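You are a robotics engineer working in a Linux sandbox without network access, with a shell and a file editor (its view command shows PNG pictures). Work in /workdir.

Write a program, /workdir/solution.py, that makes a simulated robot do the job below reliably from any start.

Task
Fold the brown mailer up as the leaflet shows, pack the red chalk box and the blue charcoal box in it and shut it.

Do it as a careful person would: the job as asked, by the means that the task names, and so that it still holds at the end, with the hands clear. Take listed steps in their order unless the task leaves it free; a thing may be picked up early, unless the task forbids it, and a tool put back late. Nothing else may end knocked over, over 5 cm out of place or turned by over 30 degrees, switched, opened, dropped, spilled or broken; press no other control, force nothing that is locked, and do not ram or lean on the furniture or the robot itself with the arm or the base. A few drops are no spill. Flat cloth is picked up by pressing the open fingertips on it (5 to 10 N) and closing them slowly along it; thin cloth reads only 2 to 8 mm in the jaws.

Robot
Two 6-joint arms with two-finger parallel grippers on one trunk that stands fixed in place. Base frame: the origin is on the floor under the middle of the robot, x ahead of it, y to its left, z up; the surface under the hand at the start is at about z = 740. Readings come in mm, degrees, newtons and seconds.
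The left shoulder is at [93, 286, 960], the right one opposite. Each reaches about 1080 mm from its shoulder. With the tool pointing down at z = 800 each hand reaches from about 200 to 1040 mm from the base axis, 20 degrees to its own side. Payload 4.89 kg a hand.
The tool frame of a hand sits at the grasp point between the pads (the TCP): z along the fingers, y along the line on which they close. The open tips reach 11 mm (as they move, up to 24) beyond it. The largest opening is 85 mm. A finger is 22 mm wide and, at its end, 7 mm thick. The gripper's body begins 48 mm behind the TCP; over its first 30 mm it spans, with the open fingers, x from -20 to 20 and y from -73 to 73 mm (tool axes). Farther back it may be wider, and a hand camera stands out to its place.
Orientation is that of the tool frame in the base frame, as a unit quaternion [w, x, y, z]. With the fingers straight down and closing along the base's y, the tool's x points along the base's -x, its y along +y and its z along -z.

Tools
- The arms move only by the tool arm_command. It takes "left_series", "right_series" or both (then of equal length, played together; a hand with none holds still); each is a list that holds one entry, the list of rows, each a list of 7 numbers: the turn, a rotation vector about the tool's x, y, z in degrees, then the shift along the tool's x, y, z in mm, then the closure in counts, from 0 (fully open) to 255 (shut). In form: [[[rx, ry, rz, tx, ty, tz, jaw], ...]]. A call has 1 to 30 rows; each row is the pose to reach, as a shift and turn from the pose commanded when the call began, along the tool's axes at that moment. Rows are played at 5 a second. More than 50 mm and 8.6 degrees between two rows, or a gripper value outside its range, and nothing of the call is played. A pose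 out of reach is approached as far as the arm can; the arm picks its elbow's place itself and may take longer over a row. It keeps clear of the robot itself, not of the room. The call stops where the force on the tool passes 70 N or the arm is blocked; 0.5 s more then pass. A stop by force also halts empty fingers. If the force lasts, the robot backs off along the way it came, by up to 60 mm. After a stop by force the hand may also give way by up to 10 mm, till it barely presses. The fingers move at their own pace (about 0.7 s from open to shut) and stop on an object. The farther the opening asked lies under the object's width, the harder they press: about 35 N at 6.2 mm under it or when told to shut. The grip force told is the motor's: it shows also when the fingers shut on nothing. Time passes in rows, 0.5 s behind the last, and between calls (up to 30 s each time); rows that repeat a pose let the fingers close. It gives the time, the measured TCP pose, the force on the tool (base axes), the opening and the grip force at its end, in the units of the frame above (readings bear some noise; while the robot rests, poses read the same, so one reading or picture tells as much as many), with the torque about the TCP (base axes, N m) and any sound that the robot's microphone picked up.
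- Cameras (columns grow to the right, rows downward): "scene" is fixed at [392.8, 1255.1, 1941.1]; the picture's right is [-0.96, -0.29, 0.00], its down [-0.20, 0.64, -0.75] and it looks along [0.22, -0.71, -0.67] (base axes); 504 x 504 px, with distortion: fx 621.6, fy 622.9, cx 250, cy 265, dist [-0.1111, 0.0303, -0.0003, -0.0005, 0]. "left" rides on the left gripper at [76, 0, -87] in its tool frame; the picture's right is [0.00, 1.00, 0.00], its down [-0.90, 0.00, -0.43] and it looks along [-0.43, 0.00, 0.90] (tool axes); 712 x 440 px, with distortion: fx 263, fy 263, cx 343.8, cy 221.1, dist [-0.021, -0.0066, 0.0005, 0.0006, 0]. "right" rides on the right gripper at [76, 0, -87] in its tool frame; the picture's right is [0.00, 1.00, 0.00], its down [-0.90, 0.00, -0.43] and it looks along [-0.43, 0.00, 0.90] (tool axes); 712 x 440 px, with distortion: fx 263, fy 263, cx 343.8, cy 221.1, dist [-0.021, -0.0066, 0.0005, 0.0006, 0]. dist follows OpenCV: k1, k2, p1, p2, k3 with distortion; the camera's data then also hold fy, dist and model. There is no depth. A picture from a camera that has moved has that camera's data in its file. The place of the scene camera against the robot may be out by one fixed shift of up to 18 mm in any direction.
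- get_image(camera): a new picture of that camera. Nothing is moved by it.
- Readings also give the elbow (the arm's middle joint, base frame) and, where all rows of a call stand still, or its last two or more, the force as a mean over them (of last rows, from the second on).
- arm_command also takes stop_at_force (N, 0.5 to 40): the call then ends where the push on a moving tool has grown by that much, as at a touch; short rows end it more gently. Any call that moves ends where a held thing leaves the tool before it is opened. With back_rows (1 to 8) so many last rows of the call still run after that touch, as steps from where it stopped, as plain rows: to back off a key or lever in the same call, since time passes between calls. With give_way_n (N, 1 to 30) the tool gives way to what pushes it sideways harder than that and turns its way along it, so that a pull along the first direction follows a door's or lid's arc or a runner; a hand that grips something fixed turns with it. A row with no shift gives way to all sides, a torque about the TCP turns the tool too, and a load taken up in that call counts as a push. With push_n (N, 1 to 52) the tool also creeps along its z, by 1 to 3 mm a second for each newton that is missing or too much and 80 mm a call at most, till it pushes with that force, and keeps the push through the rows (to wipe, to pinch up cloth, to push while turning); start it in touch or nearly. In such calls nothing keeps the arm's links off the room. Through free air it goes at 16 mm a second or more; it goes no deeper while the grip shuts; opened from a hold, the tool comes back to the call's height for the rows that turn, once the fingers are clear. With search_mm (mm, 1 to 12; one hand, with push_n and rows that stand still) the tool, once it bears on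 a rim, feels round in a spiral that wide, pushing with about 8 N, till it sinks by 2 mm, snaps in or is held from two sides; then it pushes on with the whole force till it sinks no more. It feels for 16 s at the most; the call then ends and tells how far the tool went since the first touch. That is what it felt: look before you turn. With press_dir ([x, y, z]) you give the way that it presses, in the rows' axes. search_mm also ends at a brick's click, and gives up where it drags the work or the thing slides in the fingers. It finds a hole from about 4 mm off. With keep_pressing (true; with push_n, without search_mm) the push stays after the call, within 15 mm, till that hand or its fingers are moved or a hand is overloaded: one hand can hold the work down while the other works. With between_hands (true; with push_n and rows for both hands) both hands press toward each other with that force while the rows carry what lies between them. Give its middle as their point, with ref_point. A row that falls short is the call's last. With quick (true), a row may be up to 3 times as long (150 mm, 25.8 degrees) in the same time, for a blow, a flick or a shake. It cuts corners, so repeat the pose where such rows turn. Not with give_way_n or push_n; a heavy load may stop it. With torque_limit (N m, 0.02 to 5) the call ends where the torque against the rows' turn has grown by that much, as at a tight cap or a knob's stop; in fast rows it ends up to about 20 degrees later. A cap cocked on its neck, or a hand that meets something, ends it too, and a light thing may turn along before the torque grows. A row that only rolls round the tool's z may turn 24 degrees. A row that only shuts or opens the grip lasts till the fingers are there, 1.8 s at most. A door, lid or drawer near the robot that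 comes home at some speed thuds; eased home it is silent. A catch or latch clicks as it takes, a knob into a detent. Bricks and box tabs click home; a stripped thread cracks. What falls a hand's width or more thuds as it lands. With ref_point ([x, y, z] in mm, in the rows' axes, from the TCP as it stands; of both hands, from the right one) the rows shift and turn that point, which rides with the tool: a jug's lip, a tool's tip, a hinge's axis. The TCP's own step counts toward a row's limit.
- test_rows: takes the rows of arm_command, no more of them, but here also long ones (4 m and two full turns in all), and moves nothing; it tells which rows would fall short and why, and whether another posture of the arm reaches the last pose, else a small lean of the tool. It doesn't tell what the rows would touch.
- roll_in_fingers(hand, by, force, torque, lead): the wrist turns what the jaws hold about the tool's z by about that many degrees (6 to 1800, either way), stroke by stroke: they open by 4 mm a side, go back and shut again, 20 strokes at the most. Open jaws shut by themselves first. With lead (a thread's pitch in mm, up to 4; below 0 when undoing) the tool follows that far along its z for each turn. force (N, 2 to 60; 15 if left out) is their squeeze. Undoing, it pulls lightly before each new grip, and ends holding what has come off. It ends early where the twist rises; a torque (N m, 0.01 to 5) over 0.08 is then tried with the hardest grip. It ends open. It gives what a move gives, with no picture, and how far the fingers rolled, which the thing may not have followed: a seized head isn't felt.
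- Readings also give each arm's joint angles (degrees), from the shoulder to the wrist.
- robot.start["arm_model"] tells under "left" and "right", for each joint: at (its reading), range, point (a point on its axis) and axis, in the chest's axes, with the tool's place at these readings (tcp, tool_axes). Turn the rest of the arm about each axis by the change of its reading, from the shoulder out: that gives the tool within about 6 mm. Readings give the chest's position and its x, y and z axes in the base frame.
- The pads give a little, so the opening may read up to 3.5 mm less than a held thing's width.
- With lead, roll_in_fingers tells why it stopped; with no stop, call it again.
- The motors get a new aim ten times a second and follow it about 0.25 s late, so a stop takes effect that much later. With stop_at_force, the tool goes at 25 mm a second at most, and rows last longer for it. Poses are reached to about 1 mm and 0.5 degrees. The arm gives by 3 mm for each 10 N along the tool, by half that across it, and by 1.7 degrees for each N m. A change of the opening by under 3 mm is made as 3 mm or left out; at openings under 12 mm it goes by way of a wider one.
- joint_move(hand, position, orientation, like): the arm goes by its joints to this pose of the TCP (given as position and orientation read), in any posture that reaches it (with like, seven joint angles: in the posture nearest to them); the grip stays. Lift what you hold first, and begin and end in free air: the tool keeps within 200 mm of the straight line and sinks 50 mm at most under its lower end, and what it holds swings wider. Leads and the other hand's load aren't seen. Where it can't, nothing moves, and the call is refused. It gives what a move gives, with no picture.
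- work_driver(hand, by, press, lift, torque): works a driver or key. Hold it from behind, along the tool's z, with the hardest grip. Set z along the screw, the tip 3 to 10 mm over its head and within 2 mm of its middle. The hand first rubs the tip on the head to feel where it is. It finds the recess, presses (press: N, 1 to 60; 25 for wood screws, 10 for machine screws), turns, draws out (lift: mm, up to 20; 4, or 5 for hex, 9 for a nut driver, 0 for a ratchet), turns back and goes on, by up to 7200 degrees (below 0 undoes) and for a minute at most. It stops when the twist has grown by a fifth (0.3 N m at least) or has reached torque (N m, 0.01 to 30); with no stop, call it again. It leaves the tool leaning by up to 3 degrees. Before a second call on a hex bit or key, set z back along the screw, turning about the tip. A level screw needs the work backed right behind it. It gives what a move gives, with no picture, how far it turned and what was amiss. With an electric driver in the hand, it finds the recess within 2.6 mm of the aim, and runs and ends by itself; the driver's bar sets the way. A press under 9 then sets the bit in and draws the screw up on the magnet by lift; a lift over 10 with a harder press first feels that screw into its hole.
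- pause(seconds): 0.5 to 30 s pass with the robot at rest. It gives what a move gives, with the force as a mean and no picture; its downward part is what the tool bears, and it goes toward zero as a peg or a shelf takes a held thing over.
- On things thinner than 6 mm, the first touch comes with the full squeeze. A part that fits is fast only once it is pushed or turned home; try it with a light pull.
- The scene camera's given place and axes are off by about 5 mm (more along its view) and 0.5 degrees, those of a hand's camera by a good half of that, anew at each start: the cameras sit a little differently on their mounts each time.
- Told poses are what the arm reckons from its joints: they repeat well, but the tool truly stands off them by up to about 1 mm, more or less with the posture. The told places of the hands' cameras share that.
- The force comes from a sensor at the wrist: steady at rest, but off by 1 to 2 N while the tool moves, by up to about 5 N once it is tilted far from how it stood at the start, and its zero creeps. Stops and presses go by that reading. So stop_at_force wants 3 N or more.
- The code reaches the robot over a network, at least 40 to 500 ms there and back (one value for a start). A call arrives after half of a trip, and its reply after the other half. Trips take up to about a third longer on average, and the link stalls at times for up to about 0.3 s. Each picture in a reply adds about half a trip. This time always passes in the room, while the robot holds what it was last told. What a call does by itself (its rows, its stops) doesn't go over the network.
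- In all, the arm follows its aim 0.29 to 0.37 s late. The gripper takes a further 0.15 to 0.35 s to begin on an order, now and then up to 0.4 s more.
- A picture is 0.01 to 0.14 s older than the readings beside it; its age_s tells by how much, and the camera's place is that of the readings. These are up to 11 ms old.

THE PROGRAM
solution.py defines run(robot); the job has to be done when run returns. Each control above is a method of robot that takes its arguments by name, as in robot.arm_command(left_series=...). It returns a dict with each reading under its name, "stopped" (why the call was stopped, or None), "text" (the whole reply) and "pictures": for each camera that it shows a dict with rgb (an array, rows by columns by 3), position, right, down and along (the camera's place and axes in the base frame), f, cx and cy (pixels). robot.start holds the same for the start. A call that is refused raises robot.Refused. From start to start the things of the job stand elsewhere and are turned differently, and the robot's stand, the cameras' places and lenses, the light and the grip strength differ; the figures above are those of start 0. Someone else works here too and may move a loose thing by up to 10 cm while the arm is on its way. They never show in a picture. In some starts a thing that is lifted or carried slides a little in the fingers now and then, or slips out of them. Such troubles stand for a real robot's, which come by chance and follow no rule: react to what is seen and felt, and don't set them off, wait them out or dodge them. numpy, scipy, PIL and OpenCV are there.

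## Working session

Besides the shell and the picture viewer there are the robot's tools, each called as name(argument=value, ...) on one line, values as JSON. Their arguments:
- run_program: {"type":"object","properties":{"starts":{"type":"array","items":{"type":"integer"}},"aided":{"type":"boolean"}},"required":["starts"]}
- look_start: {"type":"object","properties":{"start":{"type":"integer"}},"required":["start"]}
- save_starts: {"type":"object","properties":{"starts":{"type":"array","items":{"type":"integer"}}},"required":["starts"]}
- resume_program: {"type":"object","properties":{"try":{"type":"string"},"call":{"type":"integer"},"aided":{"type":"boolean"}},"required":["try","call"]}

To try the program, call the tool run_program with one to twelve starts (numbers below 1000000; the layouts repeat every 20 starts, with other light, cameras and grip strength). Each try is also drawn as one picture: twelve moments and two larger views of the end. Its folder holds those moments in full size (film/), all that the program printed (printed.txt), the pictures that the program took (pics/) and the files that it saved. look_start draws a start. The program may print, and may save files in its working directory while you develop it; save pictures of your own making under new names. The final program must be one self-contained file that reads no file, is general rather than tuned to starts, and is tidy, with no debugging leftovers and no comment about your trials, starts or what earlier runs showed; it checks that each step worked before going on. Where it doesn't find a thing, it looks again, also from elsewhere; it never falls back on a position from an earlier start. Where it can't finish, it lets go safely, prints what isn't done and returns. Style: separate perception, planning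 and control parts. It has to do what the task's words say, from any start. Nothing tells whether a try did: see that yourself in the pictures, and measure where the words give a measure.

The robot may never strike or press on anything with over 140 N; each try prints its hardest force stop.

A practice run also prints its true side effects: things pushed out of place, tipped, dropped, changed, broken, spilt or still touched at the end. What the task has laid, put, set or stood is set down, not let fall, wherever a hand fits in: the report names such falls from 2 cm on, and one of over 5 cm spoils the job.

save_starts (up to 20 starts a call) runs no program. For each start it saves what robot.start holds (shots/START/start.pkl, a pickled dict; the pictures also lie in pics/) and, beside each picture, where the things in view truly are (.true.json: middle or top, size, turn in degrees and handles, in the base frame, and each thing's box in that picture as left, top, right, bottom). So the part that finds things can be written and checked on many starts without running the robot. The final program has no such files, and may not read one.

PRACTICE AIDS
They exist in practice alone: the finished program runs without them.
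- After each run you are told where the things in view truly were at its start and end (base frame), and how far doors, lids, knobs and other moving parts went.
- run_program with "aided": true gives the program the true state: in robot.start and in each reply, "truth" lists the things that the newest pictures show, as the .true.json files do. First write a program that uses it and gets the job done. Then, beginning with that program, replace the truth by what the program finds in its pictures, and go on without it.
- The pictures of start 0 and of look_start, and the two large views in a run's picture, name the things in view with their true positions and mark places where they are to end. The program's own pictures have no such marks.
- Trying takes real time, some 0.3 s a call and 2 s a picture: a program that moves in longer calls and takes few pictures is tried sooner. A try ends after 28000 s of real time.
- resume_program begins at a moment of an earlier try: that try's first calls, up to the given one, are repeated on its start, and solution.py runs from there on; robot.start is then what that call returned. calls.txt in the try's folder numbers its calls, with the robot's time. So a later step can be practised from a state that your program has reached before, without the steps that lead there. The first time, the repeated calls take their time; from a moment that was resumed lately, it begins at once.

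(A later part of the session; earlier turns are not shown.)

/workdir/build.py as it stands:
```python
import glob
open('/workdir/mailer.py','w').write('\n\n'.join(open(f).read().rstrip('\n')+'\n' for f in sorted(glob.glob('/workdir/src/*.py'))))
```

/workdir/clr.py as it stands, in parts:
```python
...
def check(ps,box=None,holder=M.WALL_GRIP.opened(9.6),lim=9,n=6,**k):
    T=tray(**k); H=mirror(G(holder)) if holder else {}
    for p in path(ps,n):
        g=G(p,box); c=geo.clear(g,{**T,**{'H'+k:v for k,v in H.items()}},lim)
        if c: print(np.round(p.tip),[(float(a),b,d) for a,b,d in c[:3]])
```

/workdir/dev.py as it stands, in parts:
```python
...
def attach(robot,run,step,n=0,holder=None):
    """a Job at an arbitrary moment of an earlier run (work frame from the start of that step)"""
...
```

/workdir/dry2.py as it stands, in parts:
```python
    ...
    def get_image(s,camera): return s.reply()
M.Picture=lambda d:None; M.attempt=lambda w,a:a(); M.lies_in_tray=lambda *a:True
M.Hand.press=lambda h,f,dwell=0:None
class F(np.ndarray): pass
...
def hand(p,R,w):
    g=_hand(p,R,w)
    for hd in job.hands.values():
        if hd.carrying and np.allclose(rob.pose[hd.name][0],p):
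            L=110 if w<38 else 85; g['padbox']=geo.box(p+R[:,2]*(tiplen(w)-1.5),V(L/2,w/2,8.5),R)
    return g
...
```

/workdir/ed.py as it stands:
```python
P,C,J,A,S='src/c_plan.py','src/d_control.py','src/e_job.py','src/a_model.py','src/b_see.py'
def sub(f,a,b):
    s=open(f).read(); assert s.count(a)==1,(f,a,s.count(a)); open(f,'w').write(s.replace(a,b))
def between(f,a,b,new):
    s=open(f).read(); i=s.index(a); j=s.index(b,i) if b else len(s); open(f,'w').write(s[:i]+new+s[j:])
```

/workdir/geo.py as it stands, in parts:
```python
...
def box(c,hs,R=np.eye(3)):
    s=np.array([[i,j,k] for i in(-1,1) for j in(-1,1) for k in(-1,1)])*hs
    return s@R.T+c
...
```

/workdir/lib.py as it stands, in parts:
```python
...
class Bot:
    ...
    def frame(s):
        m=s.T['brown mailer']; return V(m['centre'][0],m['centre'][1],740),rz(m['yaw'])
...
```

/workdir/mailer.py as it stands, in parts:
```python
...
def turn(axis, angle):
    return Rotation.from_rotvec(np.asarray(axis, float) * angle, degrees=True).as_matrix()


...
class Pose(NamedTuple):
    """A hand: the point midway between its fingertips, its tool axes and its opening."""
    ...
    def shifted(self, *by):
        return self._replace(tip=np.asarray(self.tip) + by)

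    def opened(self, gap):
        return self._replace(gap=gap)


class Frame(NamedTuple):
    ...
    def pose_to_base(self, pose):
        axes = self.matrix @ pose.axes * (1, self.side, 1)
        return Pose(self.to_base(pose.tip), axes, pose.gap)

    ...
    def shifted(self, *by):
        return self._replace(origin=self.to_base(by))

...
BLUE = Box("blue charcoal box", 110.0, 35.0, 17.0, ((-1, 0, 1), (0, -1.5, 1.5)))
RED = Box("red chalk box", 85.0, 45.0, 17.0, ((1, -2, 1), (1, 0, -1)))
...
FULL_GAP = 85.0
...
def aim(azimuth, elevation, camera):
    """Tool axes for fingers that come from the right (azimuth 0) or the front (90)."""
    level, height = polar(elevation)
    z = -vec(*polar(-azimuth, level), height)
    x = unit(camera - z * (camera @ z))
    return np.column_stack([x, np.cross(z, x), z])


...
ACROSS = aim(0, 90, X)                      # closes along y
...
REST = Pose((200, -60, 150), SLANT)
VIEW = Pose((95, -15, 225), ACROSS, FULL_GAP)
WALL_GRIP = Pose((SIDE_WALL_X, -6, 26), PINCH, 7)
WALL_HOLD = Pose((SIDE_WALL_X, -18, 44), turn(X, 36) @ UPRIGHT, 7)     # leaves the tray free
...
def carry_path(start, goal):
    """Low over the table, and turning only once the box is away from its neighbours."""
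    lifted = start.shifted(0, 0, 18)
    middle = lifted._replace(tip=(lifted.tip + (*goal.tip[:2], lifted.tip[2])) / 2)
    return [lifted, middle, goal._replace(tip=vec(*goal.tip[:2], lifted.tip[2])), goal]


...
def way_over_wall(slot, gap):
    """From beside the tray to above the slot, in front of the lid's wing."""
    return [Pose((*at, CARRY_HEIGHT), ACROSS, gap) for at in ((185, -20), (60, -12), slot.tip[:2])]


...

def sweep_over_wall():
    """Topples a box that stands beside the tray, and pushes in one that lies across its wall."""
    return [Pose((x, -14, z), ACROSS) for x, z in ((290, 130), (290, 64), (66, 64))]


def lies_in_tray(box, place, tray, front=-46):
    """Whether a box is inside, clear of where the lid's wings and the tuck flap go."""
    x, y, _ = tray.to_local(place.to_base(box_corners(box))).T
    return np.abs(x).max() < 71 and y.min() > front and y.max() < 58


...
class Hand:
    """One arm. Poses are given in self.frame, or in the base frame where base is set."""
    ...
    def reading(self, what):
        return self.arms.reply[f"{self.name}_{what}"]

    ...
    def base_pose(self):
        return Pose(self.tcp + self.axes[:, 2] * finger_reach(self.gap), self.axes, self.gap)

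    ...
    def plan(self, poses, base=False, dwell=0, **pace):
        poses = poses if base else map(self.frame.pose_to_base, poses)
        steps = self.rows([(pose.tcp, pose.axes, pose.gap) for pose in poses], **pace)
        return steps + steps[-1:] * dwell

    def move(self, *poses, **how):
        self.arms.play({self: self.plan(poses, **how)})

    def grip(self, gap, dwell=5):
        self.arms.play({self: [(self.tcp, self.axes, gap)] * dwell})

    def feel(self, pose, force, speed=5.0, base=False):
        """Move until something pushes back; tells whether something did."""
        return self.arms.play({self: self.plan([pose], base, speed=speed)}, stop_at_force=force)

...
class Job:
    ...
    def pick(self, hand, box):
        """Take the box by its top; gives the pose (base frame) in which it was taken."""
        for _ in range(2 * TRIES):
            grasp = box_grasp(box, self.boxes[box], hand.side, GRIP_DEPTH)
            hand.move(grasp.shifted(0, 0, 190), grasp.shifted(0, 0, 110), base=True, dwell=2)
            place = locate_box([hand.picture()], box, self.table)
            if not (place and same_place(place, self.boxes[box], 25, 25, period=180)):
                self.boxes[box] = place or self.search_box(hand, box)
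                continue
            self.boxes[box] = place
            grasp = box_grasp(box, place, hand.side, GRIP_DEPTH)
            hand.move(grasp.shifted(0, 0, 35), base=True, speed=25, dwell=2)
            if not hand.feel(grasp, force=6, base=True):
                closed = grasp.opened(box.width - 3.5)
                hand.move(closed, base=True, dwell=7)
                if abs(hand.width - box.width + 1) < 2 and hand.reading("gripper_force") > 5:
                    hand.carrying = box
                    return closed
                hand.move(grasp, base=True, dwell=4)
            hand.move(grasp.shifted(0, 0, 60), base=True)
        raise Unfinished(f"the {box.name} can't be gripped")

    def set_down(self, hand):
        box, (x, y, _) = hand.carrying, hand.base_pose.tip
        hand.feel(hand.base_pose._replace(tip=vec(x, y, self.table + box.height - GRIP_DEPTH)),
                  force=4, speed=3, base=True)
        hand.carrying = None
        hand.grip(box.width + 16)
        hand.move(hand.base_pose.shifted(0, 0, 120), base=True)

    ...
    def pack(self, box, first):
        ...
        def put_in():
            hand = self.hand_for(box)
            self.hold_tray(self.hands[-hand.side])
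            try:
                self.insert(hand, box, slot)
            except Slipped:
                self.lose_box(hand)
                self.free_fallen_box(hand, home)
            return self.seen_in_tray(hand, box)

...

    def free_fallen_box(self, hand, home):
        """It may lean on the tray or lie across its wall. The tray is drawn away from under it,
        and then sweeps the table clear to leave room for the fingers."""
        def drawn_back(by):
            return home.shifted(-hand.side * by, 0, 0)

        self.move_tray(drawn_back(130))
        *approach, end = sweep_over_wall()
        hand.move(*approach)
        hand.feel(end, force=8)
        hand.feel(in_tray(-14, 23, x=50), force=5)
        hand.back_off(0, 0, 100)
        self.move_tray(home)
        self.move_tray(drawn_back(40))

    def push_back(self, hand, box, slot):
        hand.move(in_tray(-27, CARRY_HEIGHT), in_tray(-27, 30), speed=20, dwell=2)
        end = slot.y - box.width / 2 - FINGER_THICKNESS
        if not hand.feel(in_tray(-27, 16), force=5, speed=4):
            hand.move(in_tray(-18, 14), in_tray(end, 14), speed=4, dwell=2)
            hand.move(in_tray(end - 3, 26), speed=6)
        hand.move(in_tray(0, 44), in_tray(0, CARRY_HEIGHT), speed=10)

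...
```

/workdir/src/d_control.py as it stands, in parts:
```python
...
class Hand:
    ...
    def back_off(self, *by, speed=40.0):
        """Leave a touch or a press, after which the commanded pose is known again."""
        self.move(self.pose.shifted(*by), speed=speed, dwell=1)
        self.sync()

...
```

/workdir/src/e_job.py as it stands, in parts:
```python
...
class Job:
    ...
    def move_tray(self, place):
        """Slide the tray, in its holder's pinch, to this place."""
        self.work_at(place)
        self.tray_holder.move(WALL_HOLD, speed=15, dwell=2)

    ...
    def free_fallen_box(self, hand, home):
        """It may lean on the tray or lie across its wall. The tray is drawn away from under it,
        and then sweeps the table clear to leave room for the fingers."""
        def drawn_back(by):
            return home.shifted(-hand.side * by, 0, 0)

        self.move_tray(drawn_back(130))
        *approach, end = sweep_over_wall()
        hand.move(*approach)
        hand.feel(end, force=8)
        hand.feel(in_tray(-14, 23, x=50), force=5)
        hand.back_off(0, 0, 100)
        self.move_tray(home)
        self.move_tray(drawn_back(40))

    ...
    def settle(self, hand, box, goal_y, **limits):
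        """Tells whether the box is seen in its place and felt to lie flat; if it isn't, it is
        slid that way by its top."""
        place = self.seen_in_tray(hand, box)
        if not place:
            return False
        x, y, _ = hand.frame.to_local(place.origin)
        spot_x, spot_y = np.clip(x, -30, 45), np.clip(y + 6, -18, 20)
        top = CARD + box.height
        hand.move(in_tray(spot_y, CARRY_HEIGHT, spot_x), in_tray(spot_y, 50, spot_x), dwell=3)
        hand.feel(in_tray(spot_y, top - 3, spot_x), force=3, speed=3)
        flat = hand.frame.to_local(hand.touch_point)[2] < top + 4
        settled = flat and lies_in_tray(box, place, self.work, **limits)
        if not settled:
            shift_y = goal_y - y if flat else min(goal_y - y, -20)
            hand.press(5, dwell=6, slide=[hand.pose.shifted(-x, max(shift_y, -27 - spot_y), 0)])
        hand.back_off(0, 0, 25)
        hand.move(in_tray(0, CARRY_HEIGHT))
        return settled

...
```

resume_program(try="033_start15", call=196, aided=true)

```text
start 15: the program ran to its end; ended at 586 s after 22 calls; force stops 0; side effects: order mailer right side is still touched; order mailer right inner is still touched; picture: runs/036_start15/film.png
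truly, at the start (base frame, mm): brown mailer middle [768.0, 72.0, 741.0], turned -118.0 degrees; red chalk box middle [845.0, -263.0, 748.0], turned 39.0 degrees; brown mailer inside top [771.0, 70.0, 743.0], turned -118.0 degrees; blue charcoal box middle [788.0, 359.0, 748.0], turned 64.0 degrees; brown mailer right inner wall middle [681.0, -88.0, 741.0], turned to -0.0 degrees (shut 90.0, open 0.0); brown mailer left front ear middle [750.0, 204.0, 741.0], turned to -0.0 degrees (shut 90.0, open 0.0); brown mailer right wall top middle [696.0, -60.0, 741.0], turned to -0.0 degrees (shut 90.0, open 0.0); brown mailer left inner wall middle [854.0, 231.0, 741.0], turned to -0.0 degrees (shut 90.0, open 0.0); brown mailer right outer wall middle [712.0, -32.0, 741.0], turned to -0.0 degrees (shut 90.0, open 0.0); brown mailer left wall top middle [839.0, 203.0, 741.0], turned to -0.0 degrees (shut 90.0, open 0.0); brown mailer right back ear middle [786.0, -61.0, 741.0], turned to 0.0 degrees (shut 90.0, open 0.0); brown mailer left outer wall middle [824.0, 175.0, 741.0], turned to -0.0 degrees (shut 90.0, open 0.0); brown mailer right lid wing middle [862.0, -91.0, 741.0], turned to 0.0 degrees (shut 90.0, open 0.0); brown mailer right front ear middle [647.0, 15.0, 741.0], turned to -0.0 degrees (shut 90.0, open 0.0); brown mailer front wall middle [697.0, 110.0, 741.0], turned to 0.0 degrees (shut 90.0, open 0.0); yellow t-shirt middle [986.0, 501.0, 772.0], its own corners (two of the hem, then the upper outer ends) [[1000.0, 416.0, 742.0], [982.0, 493.0, 741.0], [1084.0, 549.0, 741.0], [912.0, 444.0, 741.0]], the middle of its top edge [1013.0, 591.0, 742.0], 21% lying open
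truly, at the end (base frame, mm): brown mailer middle [674.0, 1.0, 742.0], turned -90.0 degrees; red chalk box middle [696.0, -370.0, 748.0], turned 0.0 degrees; brown mailer inside top [678.0, 1.0, 743.0], turned -90.0 degrees; blue charcoal box middle [679.0, 13.0, 752.0], turned 90.0 degrees; brown mailer right wall top middle [674.0, -84.0, 800.0], turned to 89.3 degrees (shut 90.0, open 0.0); brown mailer right front ear middle [645.0, -84.0, 769.0], turned to 89.4 degrees (shut 90.0, open 0.0); brown mailer right inner wall middle [674.0, -81.0, 771.0], turned to 91.1 degrees (shut 90.0, open 0.0); brown mailer right outer wall middle [674.0, -88.0, 771.0], turned to 89.6 degrees (shut 90.0, open 0.0); brown mailer lid middle [755.0, 1.0, 840.0], turned to -35.1 degrees (shut 90.0, open 0.0); brown mailer front wall middle [622.0, 1.0, 770.0], turned to 89.5 degrees (shut 90.0, open 0.0); brown mailer left lid wing middle [738.0, 76.0, 853.0], turned to 94.6 degrees (shut 90.0, open 0.0); brown mailer left wall top middle [674.0, 86.0, 800.0], turned to 87.5 degrees (shut 90.0, open 0.0); brown mailer back wall middle [726.0, 1.0, 771.0], turned to 89.5 degrees (shut 90.0, open 0.0); brown mailer tuck flap middle [766.0, 1.0, 899.0], turned to 80.0 degrees (shut 90.0, open 0.0); brown mailer right lid wing middle [739.0, -74.0, 853.0], turned to 96.7 degrees (shut 90.0, open 0.0); brown mailer left inner wall middle [674.0, 82.0, 772.0], turned to 91.8 degrees (shut 90.0, open 0.0)
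truly, parts that move: brown mailer right inner wall turns from 90 (shut) to 0 (open) degrees: -0 at the start, -0 to 110.8 on the way, 91.1 at the end; brown mailer left front ear turns from 90 (shut) to 0 (open) degrees: -0 at the start, -27.9 to 150.5 on the way, 89.4 at the end; brown mailer right wall top turns from 90 (shut) to 0 (open) degrees: -0 at the start, -0 to 91.2 on the way, 89.3 at the end; brown mailer left inner wall turns from 90 (shut) to 0 (open) degrees: -0 at the start, -0 to 109.6 on the way, 91.8 at the end; brown mailer right outer wall turns from 90 (shut) to 0 (open) degrees: -0 at the start, -0 to 90.4 on the way, 89.6 at the end; brown mailer left wall top turns from 90 (shut) to 0 (open) degrees: -0 at the start, -0 to 99.2 on the way, 87.5 at the end; brown mailer right back ear turns from 90 (shut) to 0 (open) degrees: 0 at the start, -24.4 to 143.3 on the way, 89.5 at the end; brown mailer left outer wall turns from 90 (shut) to 0 (open) degrees: -0 at the start, -0 to 90.4 on the way, 89.5 at the end
#197 t541.4 insert.pick l:F[-0.1 -0.1  0.4] w63.2 g0.0 | B=90 F=90 M=(-1,0,1,0,0) blue=(-359,114,7,154,0) lbe=89 lfe=89 lid=-35 lin=92 lout=90 ltop=88 lwing=95 rbe=89 red
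#198 tNone insert.pick  |  {'camera': 'left'}
#199 t543.8 insert.pick l:F[-0.4 -0.2  0.7] w63.2 g0.1 |  
#200 t546.1 pick.feel l:F[-0.2 -0.1  0.4] w63.2 g0.1 |  
#201 t548.5 insert.pick l:F[ 0.2 -0.1  0.4] w34.4 g14.5 | blue=(-359,114,8,154,0) 
#202 t553.2 insert l:F[-0.2  0.5  0.2] w34.4 g14.6 | blue=(-21,-6,89,180,0) 
#203 t557.0 insert.feel l:F[0.  0.  1.5] w34.4 g14.2 | M=(-1,0,0,0,0) blue=(-21,-5,15,180,0) 
#204 t559.5 insert.grip l:F[ 0.7 -0.2  0.8] w38.8 g0.0 | F=89 M=(-1,0,1,0,0) blue=(-21,-5,11,180,0) 
#205 t561.4 insert l:F[ 0.1 -0.6 -0.2] w38.8 g0.1 |  
#206 t563.4 settle.seen_in_tray l:F[ 0.3 -0.3  0.2] w85.2 g0.1 | tuck=80 
#207 tNone settle.seen_in_tray  |  {'camera': 'left'}
#208 t566.2 settle l:F[ 0.1 -0.4  0.5] w0.0 g31.0 |  
#209 t569.5 settle.feel l:F[-0.4 -0.1  1.3] w0.0 g30.1 | M=(-1,0,0,0,0) blue=(-21,-5,10,180,0) stop 11 (left hand): the force on the tool changed by as much as was asked;
#210 t572.6 settle.press l:F[-1.8  1.6  4.3] w0.0 g29.9 | blue=(-13,5,10,180,0) rbe=90 rfe=90 
#211 t573.9 settle.back_off l:F[ 0.  -0.2 -0.1] w0.0 g30.9 | M=(-1,0,1,0,0) blue=(-13,5,11,180,0) rbe=89 rfe=89 rtop=89 
#212 t575.1 settle l:F[ 0.3 -0.1  0.2] w0.0 g31.2 |  
settle False
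#213 t577.2 settle.seen_in_tray l:F[ 0.  -0.2  0. ] w85.2 g0.1 |  
#214 tNone settle.seen_in_tray  |  {'camera': 'left'}
#215 t580.0 settle l:F[0.5 0.3 0.6] w0.0 g32.3 |  
#216 t583.2 settle.feel l:F[0.2 0.2 1.3] w0.0 g32.0 | F=90 M=(-1,0,0,0,0) blue=(-13,5,10,180,0) stop 11 (left hand): the force on the tool changed by as much as was asked
#217 t584.5 settle.back_off l:F[ 0.  -0.1  0.1] w0.0 g32.9 | M=(-1,0,1,0,0) blue=(-13,5,11,180,0) rbe=90 rfe=90 
#218 t585.7 settle l:F[-0.3  0.  -0.4] w0.0 g32.9 |  
settle True
None
```

```bash
cd /workdir && cat evalsee.py data.py | head -70; python evalsee.py '036*'; ls runs/036_start15 runs/036_start15/pics | head -20; tail -12 runs/036_start15/calls.txt | cut -c1-250
```

```text
import sys,time,numpy as np,mailer as M,data
np.set_printoptions(precision=1,suppress=True)
L=list(data.pics(sys.argv[1])); i=0
def err(f,x,per=360): return None if f is None else np.r_[f.origin[:2]-x['centre'][:2],M.wrap(f.yaw-x['yaw'],per)]
while i<len(L):
    p=L[i]; T=p['truth']; tag=p['tag'].split('.')[-1]
    if tag in('survey','slide_blank'):
        P=[M.Picture(q['data']) for q in L[i:i+2]]; i+=2; m=T['brown mailer']; t=time.time()
        if tag=='survey':
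            f=M.locate_blank(P,p['table']); print(p['file'],'blank',err(f,m),f and round(M.outline_match(P,f),2),*[f"{b.name[:4]} {err(M.locate_box(P,b,p['table']),T[b.name],180)}" for b in(M.BLUE,M.RED)],round(time.time()-t,1))
        else:
            f0=M.Frame(M.vec(*m['centre'][:2],p['table'])+(5,-4,0),m['yaw']+1); f=M.refined_blank(P,f0); g=M.refined_blank(P,f0.shifted(40,30,0))
            print(p['file'],'  hover',err(f,m),f and round(M.outline_match(P,f),2),'moved:',err(g,m))
    else:
        i+=1; P=M.Picture(p['data'])
        if 'shut' in p['step']: continue
        for b in(M.BLUE,M.RED):
            z=p['table']+(3 if T[b.name]['centre'][2]>750 else 0)
            fits=sorted([M.fit_box(P,b,q,z) for q in M.colour_patches(P,b)],key=lambda f:f[0])
            if fits and np.linalg.norm(np.array(T[b.name]['centre'][:2])-P.position[:2])<230: print(p['file'],'   ',tag,b.name[:4],[(round(float(a),1),err(f,T[b.name],180)) for a,f in fits[:2]])
"""dev: pictures with truth"""
import glob,pickle,numpy as np,json,os
from PIL import Image
def pics(pattern):
    for d in sorted(glob.glob(f'/workdir/runs/{pattern}')):
        if not os.path.exists(d+'/pics.pkl'): continue
        L=pickle.load(open(d+'/pics.pkl','rb')); fs=[f for f in sorted(glob.glob(d+'/pics/*.png'),key=lambda f:int(f.split('/')[-1].split('_')[0])) if not f.split('/')[-1].startswith('000')]
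        fs=fs[len(fs)-len(L):]
        for p,f in zip(L,fs):
            assert p['cam'] in f.split('/')[-1],(p['cam'],f)
            p['data']['rgb']=np.array(Image.open(f).convert('RGB')); p['file']=f[len('/workdir/runs/'):]; p['run']=d.split('/')[-1]; yield p
036_start15/pics/243_left.png     pick blue [(0.7, array([-0.5, -0.5,  0.1])), (0.8, array([-0.5, -0.6,  0.1]))]
036_start15/pics/252_left.png     seen_in_tray blue [(4.0, array([  0.1, -12.3,   0.2])), (4.0, array([  0.1, -12.3,   0.2]))]
036_start15/pics/260_left.png     seen_in_tray blue [(2.3, array([ 0. , -5.3, -0.9])), (2.3, array([ 0. , -5.3, -0.9]))]
runs/036_start15:
calls.txt
film
film.png
log.txt
pics
pics.pkl
printed.txt
solution.py

runs/036_start15/pics:
243_left.json
243_left.png
252_left.json
252_left.png
260_left.json
260_left.png
207 563.6 s get_image
208 566.2 s arm_command
209 569.5 s arm_command
210 572.6 s arm_command
211 573.9 s arm_command
212 575.1 s arm_command
213 577.2 s arm_command
214 577.4 s get_image
215 580.0 s arm_command
216 583.2 s arm_command
217 584.5 s arm_command
218 585.7 s arm_command
```

```bash
cd /workdir && python - <<'EOF'
from ed import *
sub(P,"VIEW = Pose((95, -15, 225), ACROSS, FULL_GAP)","VIEW = Pose((10, -10, 225), ACROSS, FULL_GAP)")
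s=open('dry2.py').read()
s=s.replace("M.attempt=lambda w,a:a(); M.lies_in_tray=lambda *a:True","M.attempt=lambda w,a,**k:a(); M.lies_in_tray=lambda *a,**k:True")
s=s.replace("M.Hand.press=lambda h,f,dwell=0:None","M.Hand.press=lambda h,f,dwell=0,slide=():None\nM.Job.pinch_wall=lambda j,h,g:h.move(g)\n_v=M.Job.seen_in_tray\ndef _s(j,h,b):\n    _v(j,h,b); return j.work\nM.Job.seen_in_tray=_s\n_i=M.Job.insert\ndef _ins(j,h,b,s):\n    _i(j,h,b,s); raise M.Slipped\nM.Job.insert=_ins")
open('dry2.py','w').write(s)
EOF
python build.py && time python dry2.py 590 655 2>&1 | cut -c1-200 | tail -40
cat > slip.py <<'EOF'
"""dev: forced slips"""
import mailer as M
def force(job,plan):
    real=M.Job.insert
    def insert(j,hand,box,slot):
        todo=plan.get(box)
        if not todo: return real(j,hand,box,slot)
        x,y,*tilt=todo.pop(0)
        start=j.pick(hand,box)
        beside,*over=map(hand.frame.pose_to_base,M.way_over_wall(slot,hand.gap))
        axes=M.turn(M.Z,tilt[0])@M.ACROSS if tilt else M.ACROSS
        hand.move(*M.carry_path(start,beside),hand.frame.pose_to_base(M.Pose((x,y,M.CARRY_HEIGHT),axes,hand.gap)),base=True,speed=35,dwell=2)
        hand.carrying=None; hand.grip(box.width+6); raise M.Slipped
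    M.Job.insert=insert
def brief(spy):
    _l=spy.log
    def log(*a):
        s=' '.join(map(str,a)); spy.f.write(s+'\n'); spy.f.flush()
        w=s.split()
        k=[t for t in w if t.startswith(('blue=','red=','M='))]
        if any(not t.startswith('M=') for t in k) or 'stop' in s: print(w[0],w[2],*k,'STOP' if 'stop' in s else '')
    spy.log=log
EOF
cat > t.py <<'EOF'
import dev,slip
from mailer import *
def run(robot):
    job,spy=dev.attach(robot,'033_start15',10,196); slip.brief(spy)
    slip.force(job,{BLUE:[(115,-17),(70,-13)],RED:[(105,-16),(65,-12)]})
    job.pack(BLUE,True); job.pack(RED,False)
EOF
```

```text
fold:1148.stroke:921 !! call 72 {'hands': (10.1, 'spring-', 'pad+', 13)}
stroke:922.grip:877 !! call 73 {'hands': (10.1, 'spring-', 'pad+', 0)}
roll_sides:1192.roll:1207 !! call 92 {'hands': (14.1, 'coupler-', 'coupler+', 8)}
latch:1227.clicked:1219 !! call 96 {'hands': (6.5, 'palm', 'block', 14)}
latch:1227.clicked:1219 !! call 97 {'hands': (7.5, 'coupler-', 'block', 0)}
latch:1227.clicked:1220 !! call 98 {'hands': (6.4, 'palm', 'block', 6)}
clicked:1221.grip:877 !! call 99 {'hands': (6.6, 'palm', 'block', 0)}
latch:1227.clicked:1222 !! call 100 {'hands': (7.5, 'coupler-', 'block', 1)}
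latch:1227.clicked:1223 !! call 101 {'hands': (7.5, 'coupler-', 'block', 0)}
clicked:1219.back_off:901 !! call 102 {'hands': (10.8, 'coupler-', 'block', 0)}
latch:1227.clicked:1219 !! call 113 {'hands': (6.5, 'block', 'palm', 14)}
latch:1227.clicked:1219 !! call 114 {'hands': (7.5, 'block', 'coupler+', 0)}
latch:1227.clicked:1220 !! call 115 {'hands': (6.4, 'block', 'palm', 6)}
clicked:1221.grip:877 !! call 116 {'hands': (6.6, 'block', 'palm', 0)}
latch:1227.clicked:1222 !! call 117 {'hands': (7.5, 'block', 'coupler+', 1)}
latch:1227.clicked:1223 !! call 118 {'hands': (7.5, 'block', 'coupler+', 0)}
clicked:1219.back_off:901 !! call 119 {'hands': (10.8, 'block', 'coupler+', 0)}
fold_tuck_flap:1284.stroke:921 !! call 149 {'hands': (9.8, 'body', 'coupler+', 21)}
stroke:922.grip:877 !! call 150 {'hands': (9.8, 'body', 'coupler+', 0)}
fold_tuck_flap:1284.stroke:924 !! call 151 {'hands': (9.8, 'body', 'coupler+', 0)}
insert:1359.feel:881 !! call 157 {'hands': (12.3, 'coupler-', 'coupler+', 8)}
insert:1365.grip:877 !! call 158 {'hands': (13.0, 'coupler-', 'coupler+', 0)}
put_in:1332.insert:1366 !! call 159 {'hands': (12.3, 'coupler-', 'coupler+', 0)}
free_fallen_box:1380.move_tray:1246 !! call 167 {'hands': (0.0, 'knuckle-', 'block', 8)}
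free_fallen_box:1381.move_tray:1246 !! call 168 {'hands': (0.0, 'knuckle-', 'block', 0)}
pack:1342.settle:1400 !! call 172 {'hands': (12.3, 'coupler-', 'coupler+', 4)}
settle:1401.feel:881 !! call 173 {'hands': (7.0, 'coupler-', 'coupler+', 4)}
settle:1407.back_off:901 !! call 174 {'hands': (8.4, 'coupler-', 'coupler+', 0)}
pack:1344.push_back:1384 !! call 176 {'hands': (14.3, 'coupler-', 'coupler+', 4)}
push_back:1386.feel:881 !! call 177 {'hands': (14.3, 'coupler-', 'coupler+', 0)}
pack:1344.push_back:1387 !! call 178 {'hands': (14.4, 'coupler-', 'coupler+', 0)}
pack:1344.push_back:1389 !! call 180 {'hands': (14.3, 'coupler-', 'coupler+', 0)}
pack:1345.settle:1400 !! call 182 {'hands': (12.3, 'coupler-', 'coupler+', 4)}
settle:1401.feel:881 !! call 183 {'hands': (7.0, 'coupler-', 'coupler+', 4)}
settle:1407.back_off:901 !! call 184 {'hands': (8.4, 'coupler-', 'coupler+', 0)}
free_fallen_box:1380.move_tray:1246 !! call 207 {'hands': (0.0, 'block', 'knuckle+', 8)}
free_fallen_box:1381.move_tray:1246 !! call 208 {'hands': (0.0, 'block', 'knuckle+', 0)}
pack:1345.settle:1400 !! call 212 {'hands': (12.3, 'coupler-', 'coupler+', 4)}
settle:1401.feel:881 !! call 213 {'hands': (7.0, 'coupler-', 'coupler+', 4)}
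settle:1407.back_off:901 !! call 214 {'hands': (8.4, 'coupler-', 'coupler+', 0)}
real	0m23.274s
user	0m23.336s
sys	0m0.129s
```

```bash
cd /workdir && python - <<'EOF'
from ed import *
sub(J,"np.clip(x, -30, 45)","np.clip(x + 10, 8, 50)")
sub(J,"""        hand.back_off(0, 0, 100)
        self.move_tray(home)""","""        hand.back_off(0, 0, 100)
        hand.move(approach[0])
        self.move_tray(home)""")
EOF
python build.py && python dry2.py 590 655 2>&1 | grep -v "latch\|clicked" | cut -c1-170 | grep -v "'hands': (1[0-9]"
```

```text
edge 590.0
fold_tuck_flap:1284.stroke:921 !! call 149 {'hands': (9.8, 'body', 'coupler+', 21)}
stroke:922.grip:877 !! call 150 {'hands': (9.8, 'body', 'coupler+', 0)}
fold_tuck_flap:1284.stroke:924 !! call 151 {'hands': (9.8, 'body', 'coupler+', 0)}
edge 655.0
fold_tuck_flap:1284.stroke:921 !! call 149 {'hands': (9.8, 'body', 'coupler+', 21)}
stroke:922.grip:877 !! call 150 {'hands': (9.8, 'body', 'coupler+', 0)}
fold_tuck_flap:1284.stroke:924 !! call 151 {'hands': (9.8, 'body', 'coupler+', 0)}
```

resume_program(try="033_start15", call=196, aided=true)

```text
start 15: the program crashed; ended at 650 s after 50 calls; force stops 0; side effects: order mailer right side is still touched; order mailer right inner is still touched; blue charcoal box was let fall 4 cm into its place; picture: runs/037_start15/film.png
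truly, at the start (base frame, mm): brown mailer middle [768.0, 72.0, 741.0], turned -118.0 degrees; red chalk box middle [845.0, -263.0, 748.0], turned 39.0 degrees; brown mailer inside top [771.0, 70.0, 743.0], turned -118.0 degrees; blue charcoal box middle [788.0, 359.0, 748.0], turned 64.0 degrees; brown mailer right inner wall middle [681.0, -88.0, 741.0], turned to -0.0 degrees (shut 90.0, open 0.0); brown mailer left front ear middle [750.0, 204.0, 741.0], turned to -0.0 degrees (shut 90.0, open 0.0); brown mailer right wall top middle [696.0, -60.0, 741.0], turned to -0.0 degrees (shut 90.0, open 0.0); brown mailer left inner wall middle [854.0, 231.0, 741.0], turned to -0.0 degrees (shut 90.0, open 0.0); brown mailer right outer wall middle [712.0, -32.0, 741.0], turned to -0.0 degrees (shut 90.0, open 0.0); brown mailer left wall top middle [839.0, 203.0, 741.0], turned to -0.0 degrees (shut 90.0, open 0.0); brown mailer right back ear middle [786.0, -61.0, 741.0], turned to 0.0 degrees (shut 90.0, open 0.0); brown mailer left outer wall middle [824.0, 175.0, 741.0], turned to -0.0 degrees (shut 90.0, open 0.0); brown mailer right lid wing middle [862.0, -91.0, 741.0], turned to 0.0 degrees (shut 90.0, open 0.0); brown mailer right front ear middle [647.0, 15.0, 741.0], turned to -0.0 degrees (shut 90.0, open 0.0); brown mailer front wall middle [697.0, 110.0, 741.0], turned to 0.0 degrees (shut 90.0, open 0.0); yellow t-shirt middle [986.0, 501.0, 772.0], its own corners (two of the hem, then the upper outer ends) [[1000.0, 416.0, 742.0], [982.0, 493.0, 741.0], [1084.0, 549.0, 741.0], [912.0, 444.0, 741.0]], the middle of its top edge [1013.0, 591.0, 742.0], 21% lying open
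truly, at the end (base frame, mm): brown mailer middle [674.0, -39.0, 742.0], turned -90.0 degrees; red chalk box middle [696.0, -370.0, 748.0], turned 0.0 degrees; brown mailer inside top [678.0, -39.0, 743.0], turned -90.0 degrees; blue charcoal box middle [660.0, 28.0, 794.0], turned 90.0 degrees; brown mailer right wall top middle [674.0, -124.0, 800.0], turned to 88.0 degrees (shut 90.0, open 0.0); brown mailer right front ear middle [645.0, -124.0, 769.0], turned to 89.5 degrees (shut 90.0, open 0.0); brown mailer right inner wall middle [674.0, -121.0, 772.0], turned to 92.5 degrees (shut 90.0, open 0.0); brown mailer right outer wall middle [674.0, -128.0, 771.0], turned to 89.6 degrees (shut 90.0, open 0.0); brown mailer front wall middle [622.0, -39.0, 770.0], turned to 89.7 degrees (shut 90.0, open 0.0); brown mailer right lid wing middle [738.0, -113.0, 853.0], turned to 96.5 degrees (shut 90.0, open 0.0); brown mailer back wall middle [726.0, -39.0, 771.0], turned to 89.5 degrees (shut 90.0, open 0.0); brown mailer lid middle [755.0, -39.0, 841.0], turned to -34.3 degrees (shut 90.0, open 0.0); brown mailer left inner wall middle [674.0, 42.0, 772.0], turned to 91.8 degrees (shut 90.0, open 0.0); brown mailer left wall top middle [674.0, 46.0, 800.0], turned to 87.5 degrees (shut 90.0, open 0.0); brown mailer tuck flap middle [765.0, -39.0, 899.0], turned to 79.7 degrees (shut 90.0, open 0.0); brown mailer left outer wall middle [674.0, 50.0, 771.0], turned to 89.5 degrees (shut 90.0, open 0.0)
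truly, parts that move: brown mailer right inner wall turns from 90 (shut) to 0 (open) degrees: -0 at the start, -0 to 92.5 on the way, 92.5 at the end; brown mailer left front ear turns from 90 (shut) to 0 (open) degrees: -0 at the start, -0 to -0 on the way, -0 at the end; brown mailer right wall top turns from 90 (shut) to 0 (open) degrees: -0 at the start, -0 to 89.6 on the way, 88 at the end; brown mailer left inner wall turns from 90 (shut) to 0 (open) degrees: -0 at the start, -0 to 91.8 on the way, 91.8 at the end; brown mailer right outer wall turns from 90 (shut) to 0 (open) degrees: -0 at the start, -0 to 89.8 on the way, 89.6 at the end; brown mailer left wall top turns from 90 (shut) to 0 (open) degrees: -0 at the start, -0 to 87.5 on the way, 87.5 at the end; brown mailer right back ear turns from 90 (shut) to 0 (open) degrees: 0 at the start, 0 to 89.5 on the way, 89.5 at the end; brown mailer left outer wall turns from 90 (shut) to 0 (open) degrees: -0 at the start, -0 to 89.5 on the way, 89.5 at the end
90,0) 
#213 free_fallen_box.move_tray blue=(-186,-17,7,180,0) red=(330,21,7,90,0) 
#222 put_in.pick blue=(-186,-17,8,180,0) 
#223 pack.put_in blue=(-72,-13,89,180,0) 
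#224 put_in.grip blue=(-66,-13,51,180,54) 
#226 free_fallen_box.move_tray blue=(-66,-13,52,180,54) red=(240,21,7,90,0) 
#227 put_in.free_fallen_box blue=(-67,-13,52,180,55) 
#229 free_fallen_box.feel M=(-1,0,0,0,0) blue=(-52,-13,56,180,71) STOP
#230 free_fallen_box.feel blue=(-51,-13,56,180,71) STOP
#231 free_fallen_box.back_off M=(-1,0,1,0,0) blue=(-67,-13,52,180,56) 
#232 put_in.free_fallen_box blue=(-68,-13,52,180,56) 
#233 free_fallen_box.move_tray M=(-1,0,0,0,0) blue=(-67,-13,52,180,56) red=(370,21,7,90,0) 
#234 free_fallen_box.move_tray M=(-1,0,1,0,0) blue=(-68,-14,52,180,56) red=(330,21,7,90,0) 
#235 put_in.seen_in_tray blue=(-68,-14,53,180,56) 
#236 put_in.seen_in_tray blue=(-68,-14,52,180,56) 
#237 insert.pick blue=(-68,-14,53,180,57) 
#239 pick.search_box blue=(-68,-13,53,180,57) 
#245 pick.search_box blue=(-68,-14,53,180,57) 
Traceback (most recent call last):
  File "/workdir/t.py", line 6, in run
    job.pack(BLUE,True); job.pack(RED,False)
    ~~~~~~~~^^^^^^^^^^^
  File "/workdir/mailer.py", line 1338, in pack
    attempt(f"put the {box.name} in", put_in, tries=2 * TRIES)
    ~~~~~~~^^^^^^^^^^^^^^^^^^^^^^^^^^^^^^^^^^^^^^^^^^^^^^^^^^^
  File "/workdir/mailer.py", line 1007, in attempt
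    if not any(action() for _ in range(tries)):
           ~~~^^^^^^^^^^^^^^^^^^^^^^^^^^^^^^^^
  File "/workdir/mailer.py", line 1007, in <genexpr>
    if not any(action() for _ in range(tries)):
               ~~~~~~^^
  File "/workdir/mailer.py", line 1332, in put_in
    self.insert(hand, box, slot)
    ~~~~~~~~~~~^^^^^^^^^^^^^^^^^
  File "/workdir/slip.py", line 7, in insert
    if not todo: return real(j,hand,box,slot)
                        ~~~~^^^^^^^^^^^^^^^^^
  File "/workdir/mailer.py", line 1355, in insert
    start = self.pick(hand, box)
  File "/workdir/mailer.py", line 1298, in pick
    self.boxes[box] = place or self.search_box(hand, box)
                               ~~~~~~~~~~~~~~~^^^^^^^^^^^
  File "/workdir/mailer.py", line 1060, in search_box
    raise Unfinished(f"the {box.name} is nowhere to be seen")
mailer.Unfinished: the blue charcoal box is nowhere to be seen
```

```bash
cd /workdir && python - <<'EOF'
from ed import *
between(P,"def sweep_over_wall():","def lies_in_tray",'''def way_off_wall(gap):
    """From where a box that leans on the wall from inside is taken to where it lies flat."""
    return [Pose(tip, ACROSS, gap) for tip in ((72, -12, 63), (28, -10, 63), (28, -10, 24))]


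''')
between(J,"    def free_fallen_box(self","    def push_back",'''    def free_fallen_box(self, hand, box, home):
        """It may lean on the tray's wall. The tray is drawn away from under one that is outside,
        and one that is inside is laid down; then the tray sweeps a gap for the fingers."""
        def drawn_back(by):
            return home.shifted(-hand.side * by, 0, 0)

        self.move_tray(drawn_back(130))
        around = way_off_wall(box.width + 36)[0]
        hand.move(around.shifted(0, 0, 75), dwell=3)
        hand.feel(around, force=5)
        if self.grips(hand, box):
            for pose in way_off_wall(hand.gap)[1:]:
                with suppress(Slipped):
                    hand.feel(pose, force=15)
            hand.carrying = None
            hand.grip(box.width + 4)
        hand.back_off(0, 0, 110, speed=15)
        hand.move(Pose((230, -20, 150), ACROSS))
        self.move_tray(home)
        self.move_tray(drawn_back(40))

''')
sub(J,"self.free_fallen_box(hand, home)","self.free_fallen_box(hand, box, home)")
sub(J,"""            for pose in way_off_wall(hand.gap)[1:]:
                with suppress(Slipped):
                    hand.feel(pose, force=15)
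            hand.carrying = None
""","""            for pose in way_off_wall(hand.gap)[1:]:
                hand.feel(pose, force=15)
""")
sub(J,"""                closed = grasp.opened(box.width - 3.5)
                hand.move(closed, base=True, dwell=7)
                if abs(hand.width - box.width + 1) < 2 and hand.reading("gripper_force") > 5:
                    hand.carrying = box
                    return closed
""","""                if self.grips(hand, box):
                    hand.carrying = box
                    return hand.base_pose
""")
sub(J,"""    def set_down(self, hand):""","""    def grips(self, hand, box):
        hand.move(hand.base_pose.opened(box.width - 3.5), base=True, dwell=8)
        return abs(hand.width - box.width + 1) < 2 and hand.reading("gripper_force") > 3

    def set_down(self, hand):""")
EOF
python build.py; grep -h "pick " runs/03[23]_*/log.txt | grep -v " g0\.[0-9]" | grep -o "w[0-9.]* g[0-9.]*" | sort | uniq -c; grep -h "pick " runs/03[23]_*/log.txt | grep -o " g0\.[0-9]" | sort | uniq -c
cat > t.py <<'EOF'
import dev,slip
from mailer import *
def run(robot):
    job,spy=dev.attach(robot,'033_start15',10,196); slip.brief(spy)
    slip.force(job,{BLUE:[(70,-13)],RED:[(100,-16),(62,-12)]})
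    try: job.pack(BLUE,True); job.pack(RED,False)
    except Unfinished as e: print('STOP',e)
EOF
```

```text
      1 w34.3 g9.5
      1 w34.4 g10.8
      1 w34.4 g11.5
      1 w34.4 g12.2
      1 w34.4 g12.7
      1 w34.4 g14.9
      1 w34.8 g10.3
      1 w44.7 g19.7
      1 w44.8 g16.6
      2 w44.8 g17.1
      1 w44.8 g17.7
      1 w44.8 g18.6
      1 w44.8 g19.2
      2 w44.8 g19.3
      1 w44.9 g17.7
      1 w44.9 g18.1
      1 w44.9 g18.3
      1 w45.1 g19.5
      1 w45.2 g17.0
      1 w60.0 g19.3
     26  g0.0
     32  g0.1
      2  g0.2
```

resume_program(try="033_start15", call=196, aided=true)

```text
start 15: the program ran to its end; ended at 764 s after 106 calls; force stops 0; side effects: order mailer left side is still touched; order mailer left inner is still touched; red chalk box was let fall 5 cm into its place; picture: runs/038_start15/film.png
truly, at the start (base frame, mm): brown mailer middle [768.0, 72.0, 741.0], turned -118.0 degrees; red chalk box middle [845.0, -263.0, 748.0], turned 39.0 degrees; brown mailer inside top [771.0, 70.0, 743.0], turned -118.0 degrees; blue charcoal box middle [788.0, 359.0, 748.0], turned 64.0 degrees; brown mailer right inner wall middle [681.0, -88.0, 741.0], turned to -0.0 degrees (shut 90.0, open 0.0); brown mailer left front ear middle [750.0, 204.0, 741.0], turned to -0.0 degrees (shut 90.0, open 0.0); brown mailer right wall top middle [696.0, -60.0, 741.0], turned to -0.0 degrees (shut 90.0, open 0.0); brown mailer left inner wall middle [854.0, 231.0, 741.0], turned to -0.0 degrees (shut 90.0, open 0.0); brown mailer right outer wall middle [712.0, -32.0, 741.0], turned to -0.0 degrees (shut 90.0, open 0.0); brown mailer left wall top middle [839.0, 203.0, 741.0], turned to -0.0 degrees (shut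 90.0, open 0.0); brown mailer right back ear middle [786.0, -61.0, 741.0], turned to 0.0 degrees (shut 90.0, open 0.0); brown mailer left outer wall middle [824.0, 175.0, 741.0], turned to -0.0 degrees (shut 90.0, open 0.0); brown mailer right lid wing middle [862.0, -91.0, 741.0], turned to 0.0 degrees (shut 90.0, open 0.0); brown mailer right front ear middle [647.0, 15.0, 741.0], turned to -0.0 degrees (shut 90.0, open 0.0); brown mailer front wall middle [697.0, 110.0, 741.0], turned to 0.0 degrees (shut 90.0, open 0.0); yellow t-shirt middle [986.0, 501.0, 772.0], its own corners (two of the hem, then the upper outer ends) [[1000.0, 416.0, 742.0], [982.0, 493.0, 741.0], [1084.0, 549.0, 741.0], [912.0, 444.0, 741.0]], the middle of its top edge [1013.0, 591.0, 742.0], 21% lying open
truly, at the end (base frame, mm): brown mailer middle [674.0, 38.0, 742.0], turned -90.0 degrees; red chalk box middle [656.0, -15.0, 781.0], turned -90.0 degrees; brown mailer inside top [678.0, 38.0, 743.0], turned -90.0 degrees; blue charcoal box middle [706.0, 40.0, 752.0], turned 89.0 degrees; brown mailer left wall top middle [675.0, 124.0, 800.0], turned to 87.7 degrees (shut 90.0, open 0.0); brown mailer left inner wall middle [675.0, 120.0, 772.0], turned to 92.7 degrees (shut 90.0, open 0.0); brown mailer left outer wall middle [675.0, 127.0, 771.0], turned to 89.6 degrees (shut 90.0, open 0.0); brown mailer front wall middle [623.0, 39.0, 770.0], turned to 89.8 degrees (shut 90.0, open 0.0); brown mailer left lid wing middle [739.0, 114.0, 853.0], turned to 94.4 degrees (shut 90.0, open 0.0); brown mailer back wall middle [726.0, 38.0, 771.0], turned to 89.4 degrees (shut 90.0, open 0.0); brown mailer lid middle [756.0, 38.0, 840.0], turned to -35.0 degrees (shut 90.0, open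 0.0); brown mailer right inner wall middle [674.0, -43.0, 772.0], turned to 92.3 degrees (shut 90.0, open 0.0); brown mailer right wall top middle [674.0, -47.0, 800.0], turned to 87.0 degrees (shut 90.0, open 0.0); brown mailer tuck flap middle [767.0, 38.0, 899.0], turned to 79.4 degrees (shut 90.0, open 0.0); brown mailer right outer wall middle [674.0, -50.0, 771.0], turned to 89.5 degrees (shut 90.0, open 0.0); brown mailer right lid wing middle [738.0, -36.0, 853.0], turned to 97.2 degrees (shut 90.0, open 0.0)
truly, parts that move: brown mailer right inner wall turns from 90 (shut) to 0 (open) degrees: -0 at the start, -0 to 92.3 on the way, 92.3 at the end; brown mailer left front ear turns from 90 (shut) to 0 (open) degrees: -0 at the start, -0 to 89.5 on the way, 89.5 at the end; brown mailer right wall top turns from 90 (shut) to 0 (open) degrees: -0 at the start, -0 to 89.6 on the way, 87 at the end; brown mailer left inner wall turns from 90 (shut) to 0 (open) degrees: -0 at the start, -0 to 92.7 on the way, 92.7 at the end; brown mailer right outer wall turns from 90 (shut) to 0 (open) degrees: -0 at the start, -0 to 89.9 on the way, 89.5 at the end; brown mailer left wall top turns from 90 (shut) to 0 (open) degrees: -0 at the start, -0 to 87.8 on the way, 87.7 at the end; brown mailer right back ear turns from 90 (shut) to 0 (open) degrees: 0 at the start, 0 to 89.4 on the way, 89.4 at the end; brown mailer left outer wall turns from 90 (shut) to 0 (open) degrees: -0 at the start, -0 to 90.2 on the way, 89.6 at the end
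 pack.move_tray blue=(-4,-12,11,180,0) red=(370,21,7,90,0) 
#222 settle.feel blue=(-4,-12,10,180,0) STOP
#223 settle.press M=(-1,1,0,0,0) blue=(-2,2,11,-179,1) 
#224 settle.back_off M=(-1,1,1,0,0) blue=(-2,2,11,-179,0) 
#229 settle.feel blue=(-2,2,10,-179,0) STOP
#231 pack.settle blue=(-2,2,11,-179,0) 
#234 pack.push_back blue=(-2,32,11,180,0) 
#237 settle.seen_in_tray blue=(-3,32,11,180,0) 
#240 settle.feel M=(-1,1,0,0,0) blue=(-3,32,10,180,0) STOP
#241 settle.back_off M=(-1,0,1,0,0) blue=(-2,32,11,180,0) 
#243 put_in.hold_tray blue=(-3,32,11,180,0) 
#245 hold_tray.pinch_wall M=(0,0,1,0,0) blue=(-2,32,11,180,0) 
#246 let_go_of_wall.grip blue=(-1,32,11,180,0) 
#247 hold_tray.let_go_of_wall M=(1,0,1,0,0) blue=(-1,32,11,179,0) 
#253 pick.grips red=(368,21,8,91,0) 
#254 pack.put_in red=(100,-15,89,-179,1) 
#255 put_in.grip red=(158,-48,7,-24,180) 
#257 free_fallen_box.move_tray blue=(0,32,11,179,0) red=(288,-48,7,-24,180) 
#259 free_fallen_box.feel M=(1,1,1,0,0) blue=(-1,33,11,180,0) STOP
#261 free_fallen_box.back_off blue=(-1,32,11,179,0) 
#262 put_in.free_fallen_box M=(1,0,1,0,0) blue=(0,32,11,179,0) 
#263 free_fallen_box.move_tray red=(158,-48,7,-24,180) 
#264 free_fallen_box.move_tray red=(198,-48,7,-24,180) 
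#273 pick.grips red=(197,-48,8,-24,180) 
#274 pack.put_in blue=(-1,32,11,179,0) red=(61,-12,88,0,180) 
#275 put_in.grip blue=(0,32,11,179,0) red=(54,-18,40,0,131) 
#279 free_fallen_box.feel M=(1,1,1,0,0) blue=(0,33,11,179,0) red=(54,-17,40,0,131) STOP
#282 put_in.free_fallen_box M=(2,1,1,0,0) red=(55,-18,40,0,131) 
#284 free_fallen_box.move_tray M=(2,0,0,0,0) blue=(0,32,10,179,0) red=(55,-19,40,0,131) 
#285 put_in.seen_in_tray M=(2,0,1,0,0) blue=(0,32,11,179,0) red=(55,-18,40,0,131) 
#286 put_in.seen_in_tray M=(2,0,0,0,0) blue=(0,32,10,179,0) 
#287 insert.pick M=(2,0,1,0,0) blue=(0,32,11,179,0) red=(55,-19,40,0,131) 
#288 insert.pick M=(1,0,0,0,0) blue=(0,32,10,179,0) red=(55,-18,40,0,131) 
#289 pick.search_box M=(1,0,1,0,0) blue=(0,32,11,179,0) 
#290 pick.search_box blue=(0,32,10,179,0) 
#291 insert.pick blue=(0,32,11,179,0) 
#293 insert.pick M=(2,0,1,0,0) blue=(0,32,10,179,0) 
#294 insert.pick blue=(0,32,11,179,0) 
#295 pick.search_box M=(1,0,1,0,0) blue=(0,32,10,179,0) 
#297 pick.search_box M=(2,0,1,0,0) blue=(0,32,11,179,0) 
#298 pick.search_box blue=(0,32,10,179,0) 
#299 pick.search_box M=(1,0,1,0,0) blue=(0,32,11,179,0) red=(54,-18,40,0,131) 
#300 pick.search_box M=(2,0,1,0,0) red=(55,-18,40,0,131) 
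STOP the red chalk box is nowhere to be seen
```

```bash
cd /workdir && python - <<'EOF'
from ed import *
between(P,"def way_off_wall(gap):","def lies_in_tray",'''def way_off_wall(gap):
    """A box that leans on the wall from inside is taken by its end, drawn out and laid down."""
    return [Pose((x, -14, z), aim(0, 55, X), gap)
            for x, z in ((68, 67), (130, 155), (280, 120), (290, 85), (370, 16))]


''')
between(J,"    def free_fallen_box(self","    def push_back",'''    def free_fallen_box(self, hand, box, home):
        """It may lean on the tray's wall. The tray is drawn away from under one that is outside,
        and one that is inside is taken out; then the tray sweeps a gap for the fingers."""
        def drawn_back(by):
            return home.shifted(-hand.side * by, 0, 0)

        self.move_tray(drawn_back(130))
        around, outside, clear, *_ = way_off_wall(box.width + 30)
        hand.move(clear, outside, dwell=3)
        hand.feel(around, force=5)
        if self.grips(hand, box):
            *way, end = way_off_wall(hand.gap)[1:]
            hand.move(*way, speed=20)
            hand.feel(end, force=15)
            hand.grip(box.width + 16)
        hand.move(hand.pose.shifted(62, 0, 88), speed=15)
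        hand.move(Pose((280, -14, 150), ACROSS))
        self.move_tray(home)
        self.move_tray(drawn_back(40))

''')
EOF
python build.py; python dry2.py 590 655 2>&1 | grep -v "latch\|clicked" | cut -c1-170 | grep -v "'hands': (1[0-9]"
python - <<'EOF'
from clr import *
w=M.way_off_wall(75); check([w[2],w[1],w[0],w[0].opened(41)],holder=M.WALL_HOLD.opened(9.6),lim=5,wing=96)
EOF
cat > t.py <<'EOF'
import dev,slip
from mailer import *
def run(robot):
    job,spy=dev.attach(robot,'033_start15',10,196); slip.brief(spy)
    slip.force(job,{BLUE:[(72,-13),(25,-5,8)],RED:[(64,-12),(45,-12)]})
    try: job.pack(BLUE,True); job.pack(RED,False)
    except Unfinished as e: print('STOP',e)
EOF
```

```text
edge 590.0
fold_tuck_flap:1285.stroke:922 !! call 149 {'hands': (9.8, 'body', 'coupler+', 21)}
stroke:923.grip:878 !! call 150 {'hands': (9.8, 'body', 'coupler+', 0)}
fold_tuck_flap:1285.stroke:925 !! call 151 {'hands': (9.8, 'body', 'coupler+', 0)}
edge 655.0
fold_tuck_flap:1285.stroke:922 !! call 149 {'hands': (9.8, 'body', 'coupler+', 21)}
stroke:923.grip:878 !! call 150 {'hands': (9.8, 'body', 'coupler+', 0)}
fold_tuck_flap:1285.stroke:925 !! call 151 {'hands': (9.8, 'body', 'coupler+', 0)}
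[ 78. -14.  82.] [(3.7, 'back-', 'right lid wing')]
[ 68. -14.  67.] [(1.2, 'pad+', 'front wall'), (2.7, 'pad-', 'right inner wall'), (3.1, 'pad-', 'right wall top')]
[ 68. -14.  67.] [(2.7, 'pad+', 'right inner wall'), (2.7, 'pad-', 'right inner wall'), (3.1, 'pad+', 'right wall top')]
[ 68. -14.  67.] [(2.7, 'pad+', 'right inner wall'), (2.7, 'pad-', 'right inner wall'), (3.1, 'pad+', 'right wall top')]
[ 68. -14.  67.] [(2.7, 'pad+', 'right inner wall'), (2.7, 'pad-', 'right inner wall'), (3.1, 'pad+', 'right wall top')]
[ 68. -14.  67.] [(2.7, 'pad+', 'right inner wall'), (2.7, 'pad-', 'right inner wall'), (3.1, 'pad+', 'right wall top')]
[ 68. -14.  67.] [(2.7, 'pad+', 'right inner wall'), (2.7, 'pad-', 'right inner wall'), (3.1, 'pad+', 'right wall top')]
[ 68. -14.  67.] [(2.7, 'pad+', 'right inner wall'), (2.7, 'pad-', 'right inner wall'), (3.1, 'pad+', 'right wall top')]
```

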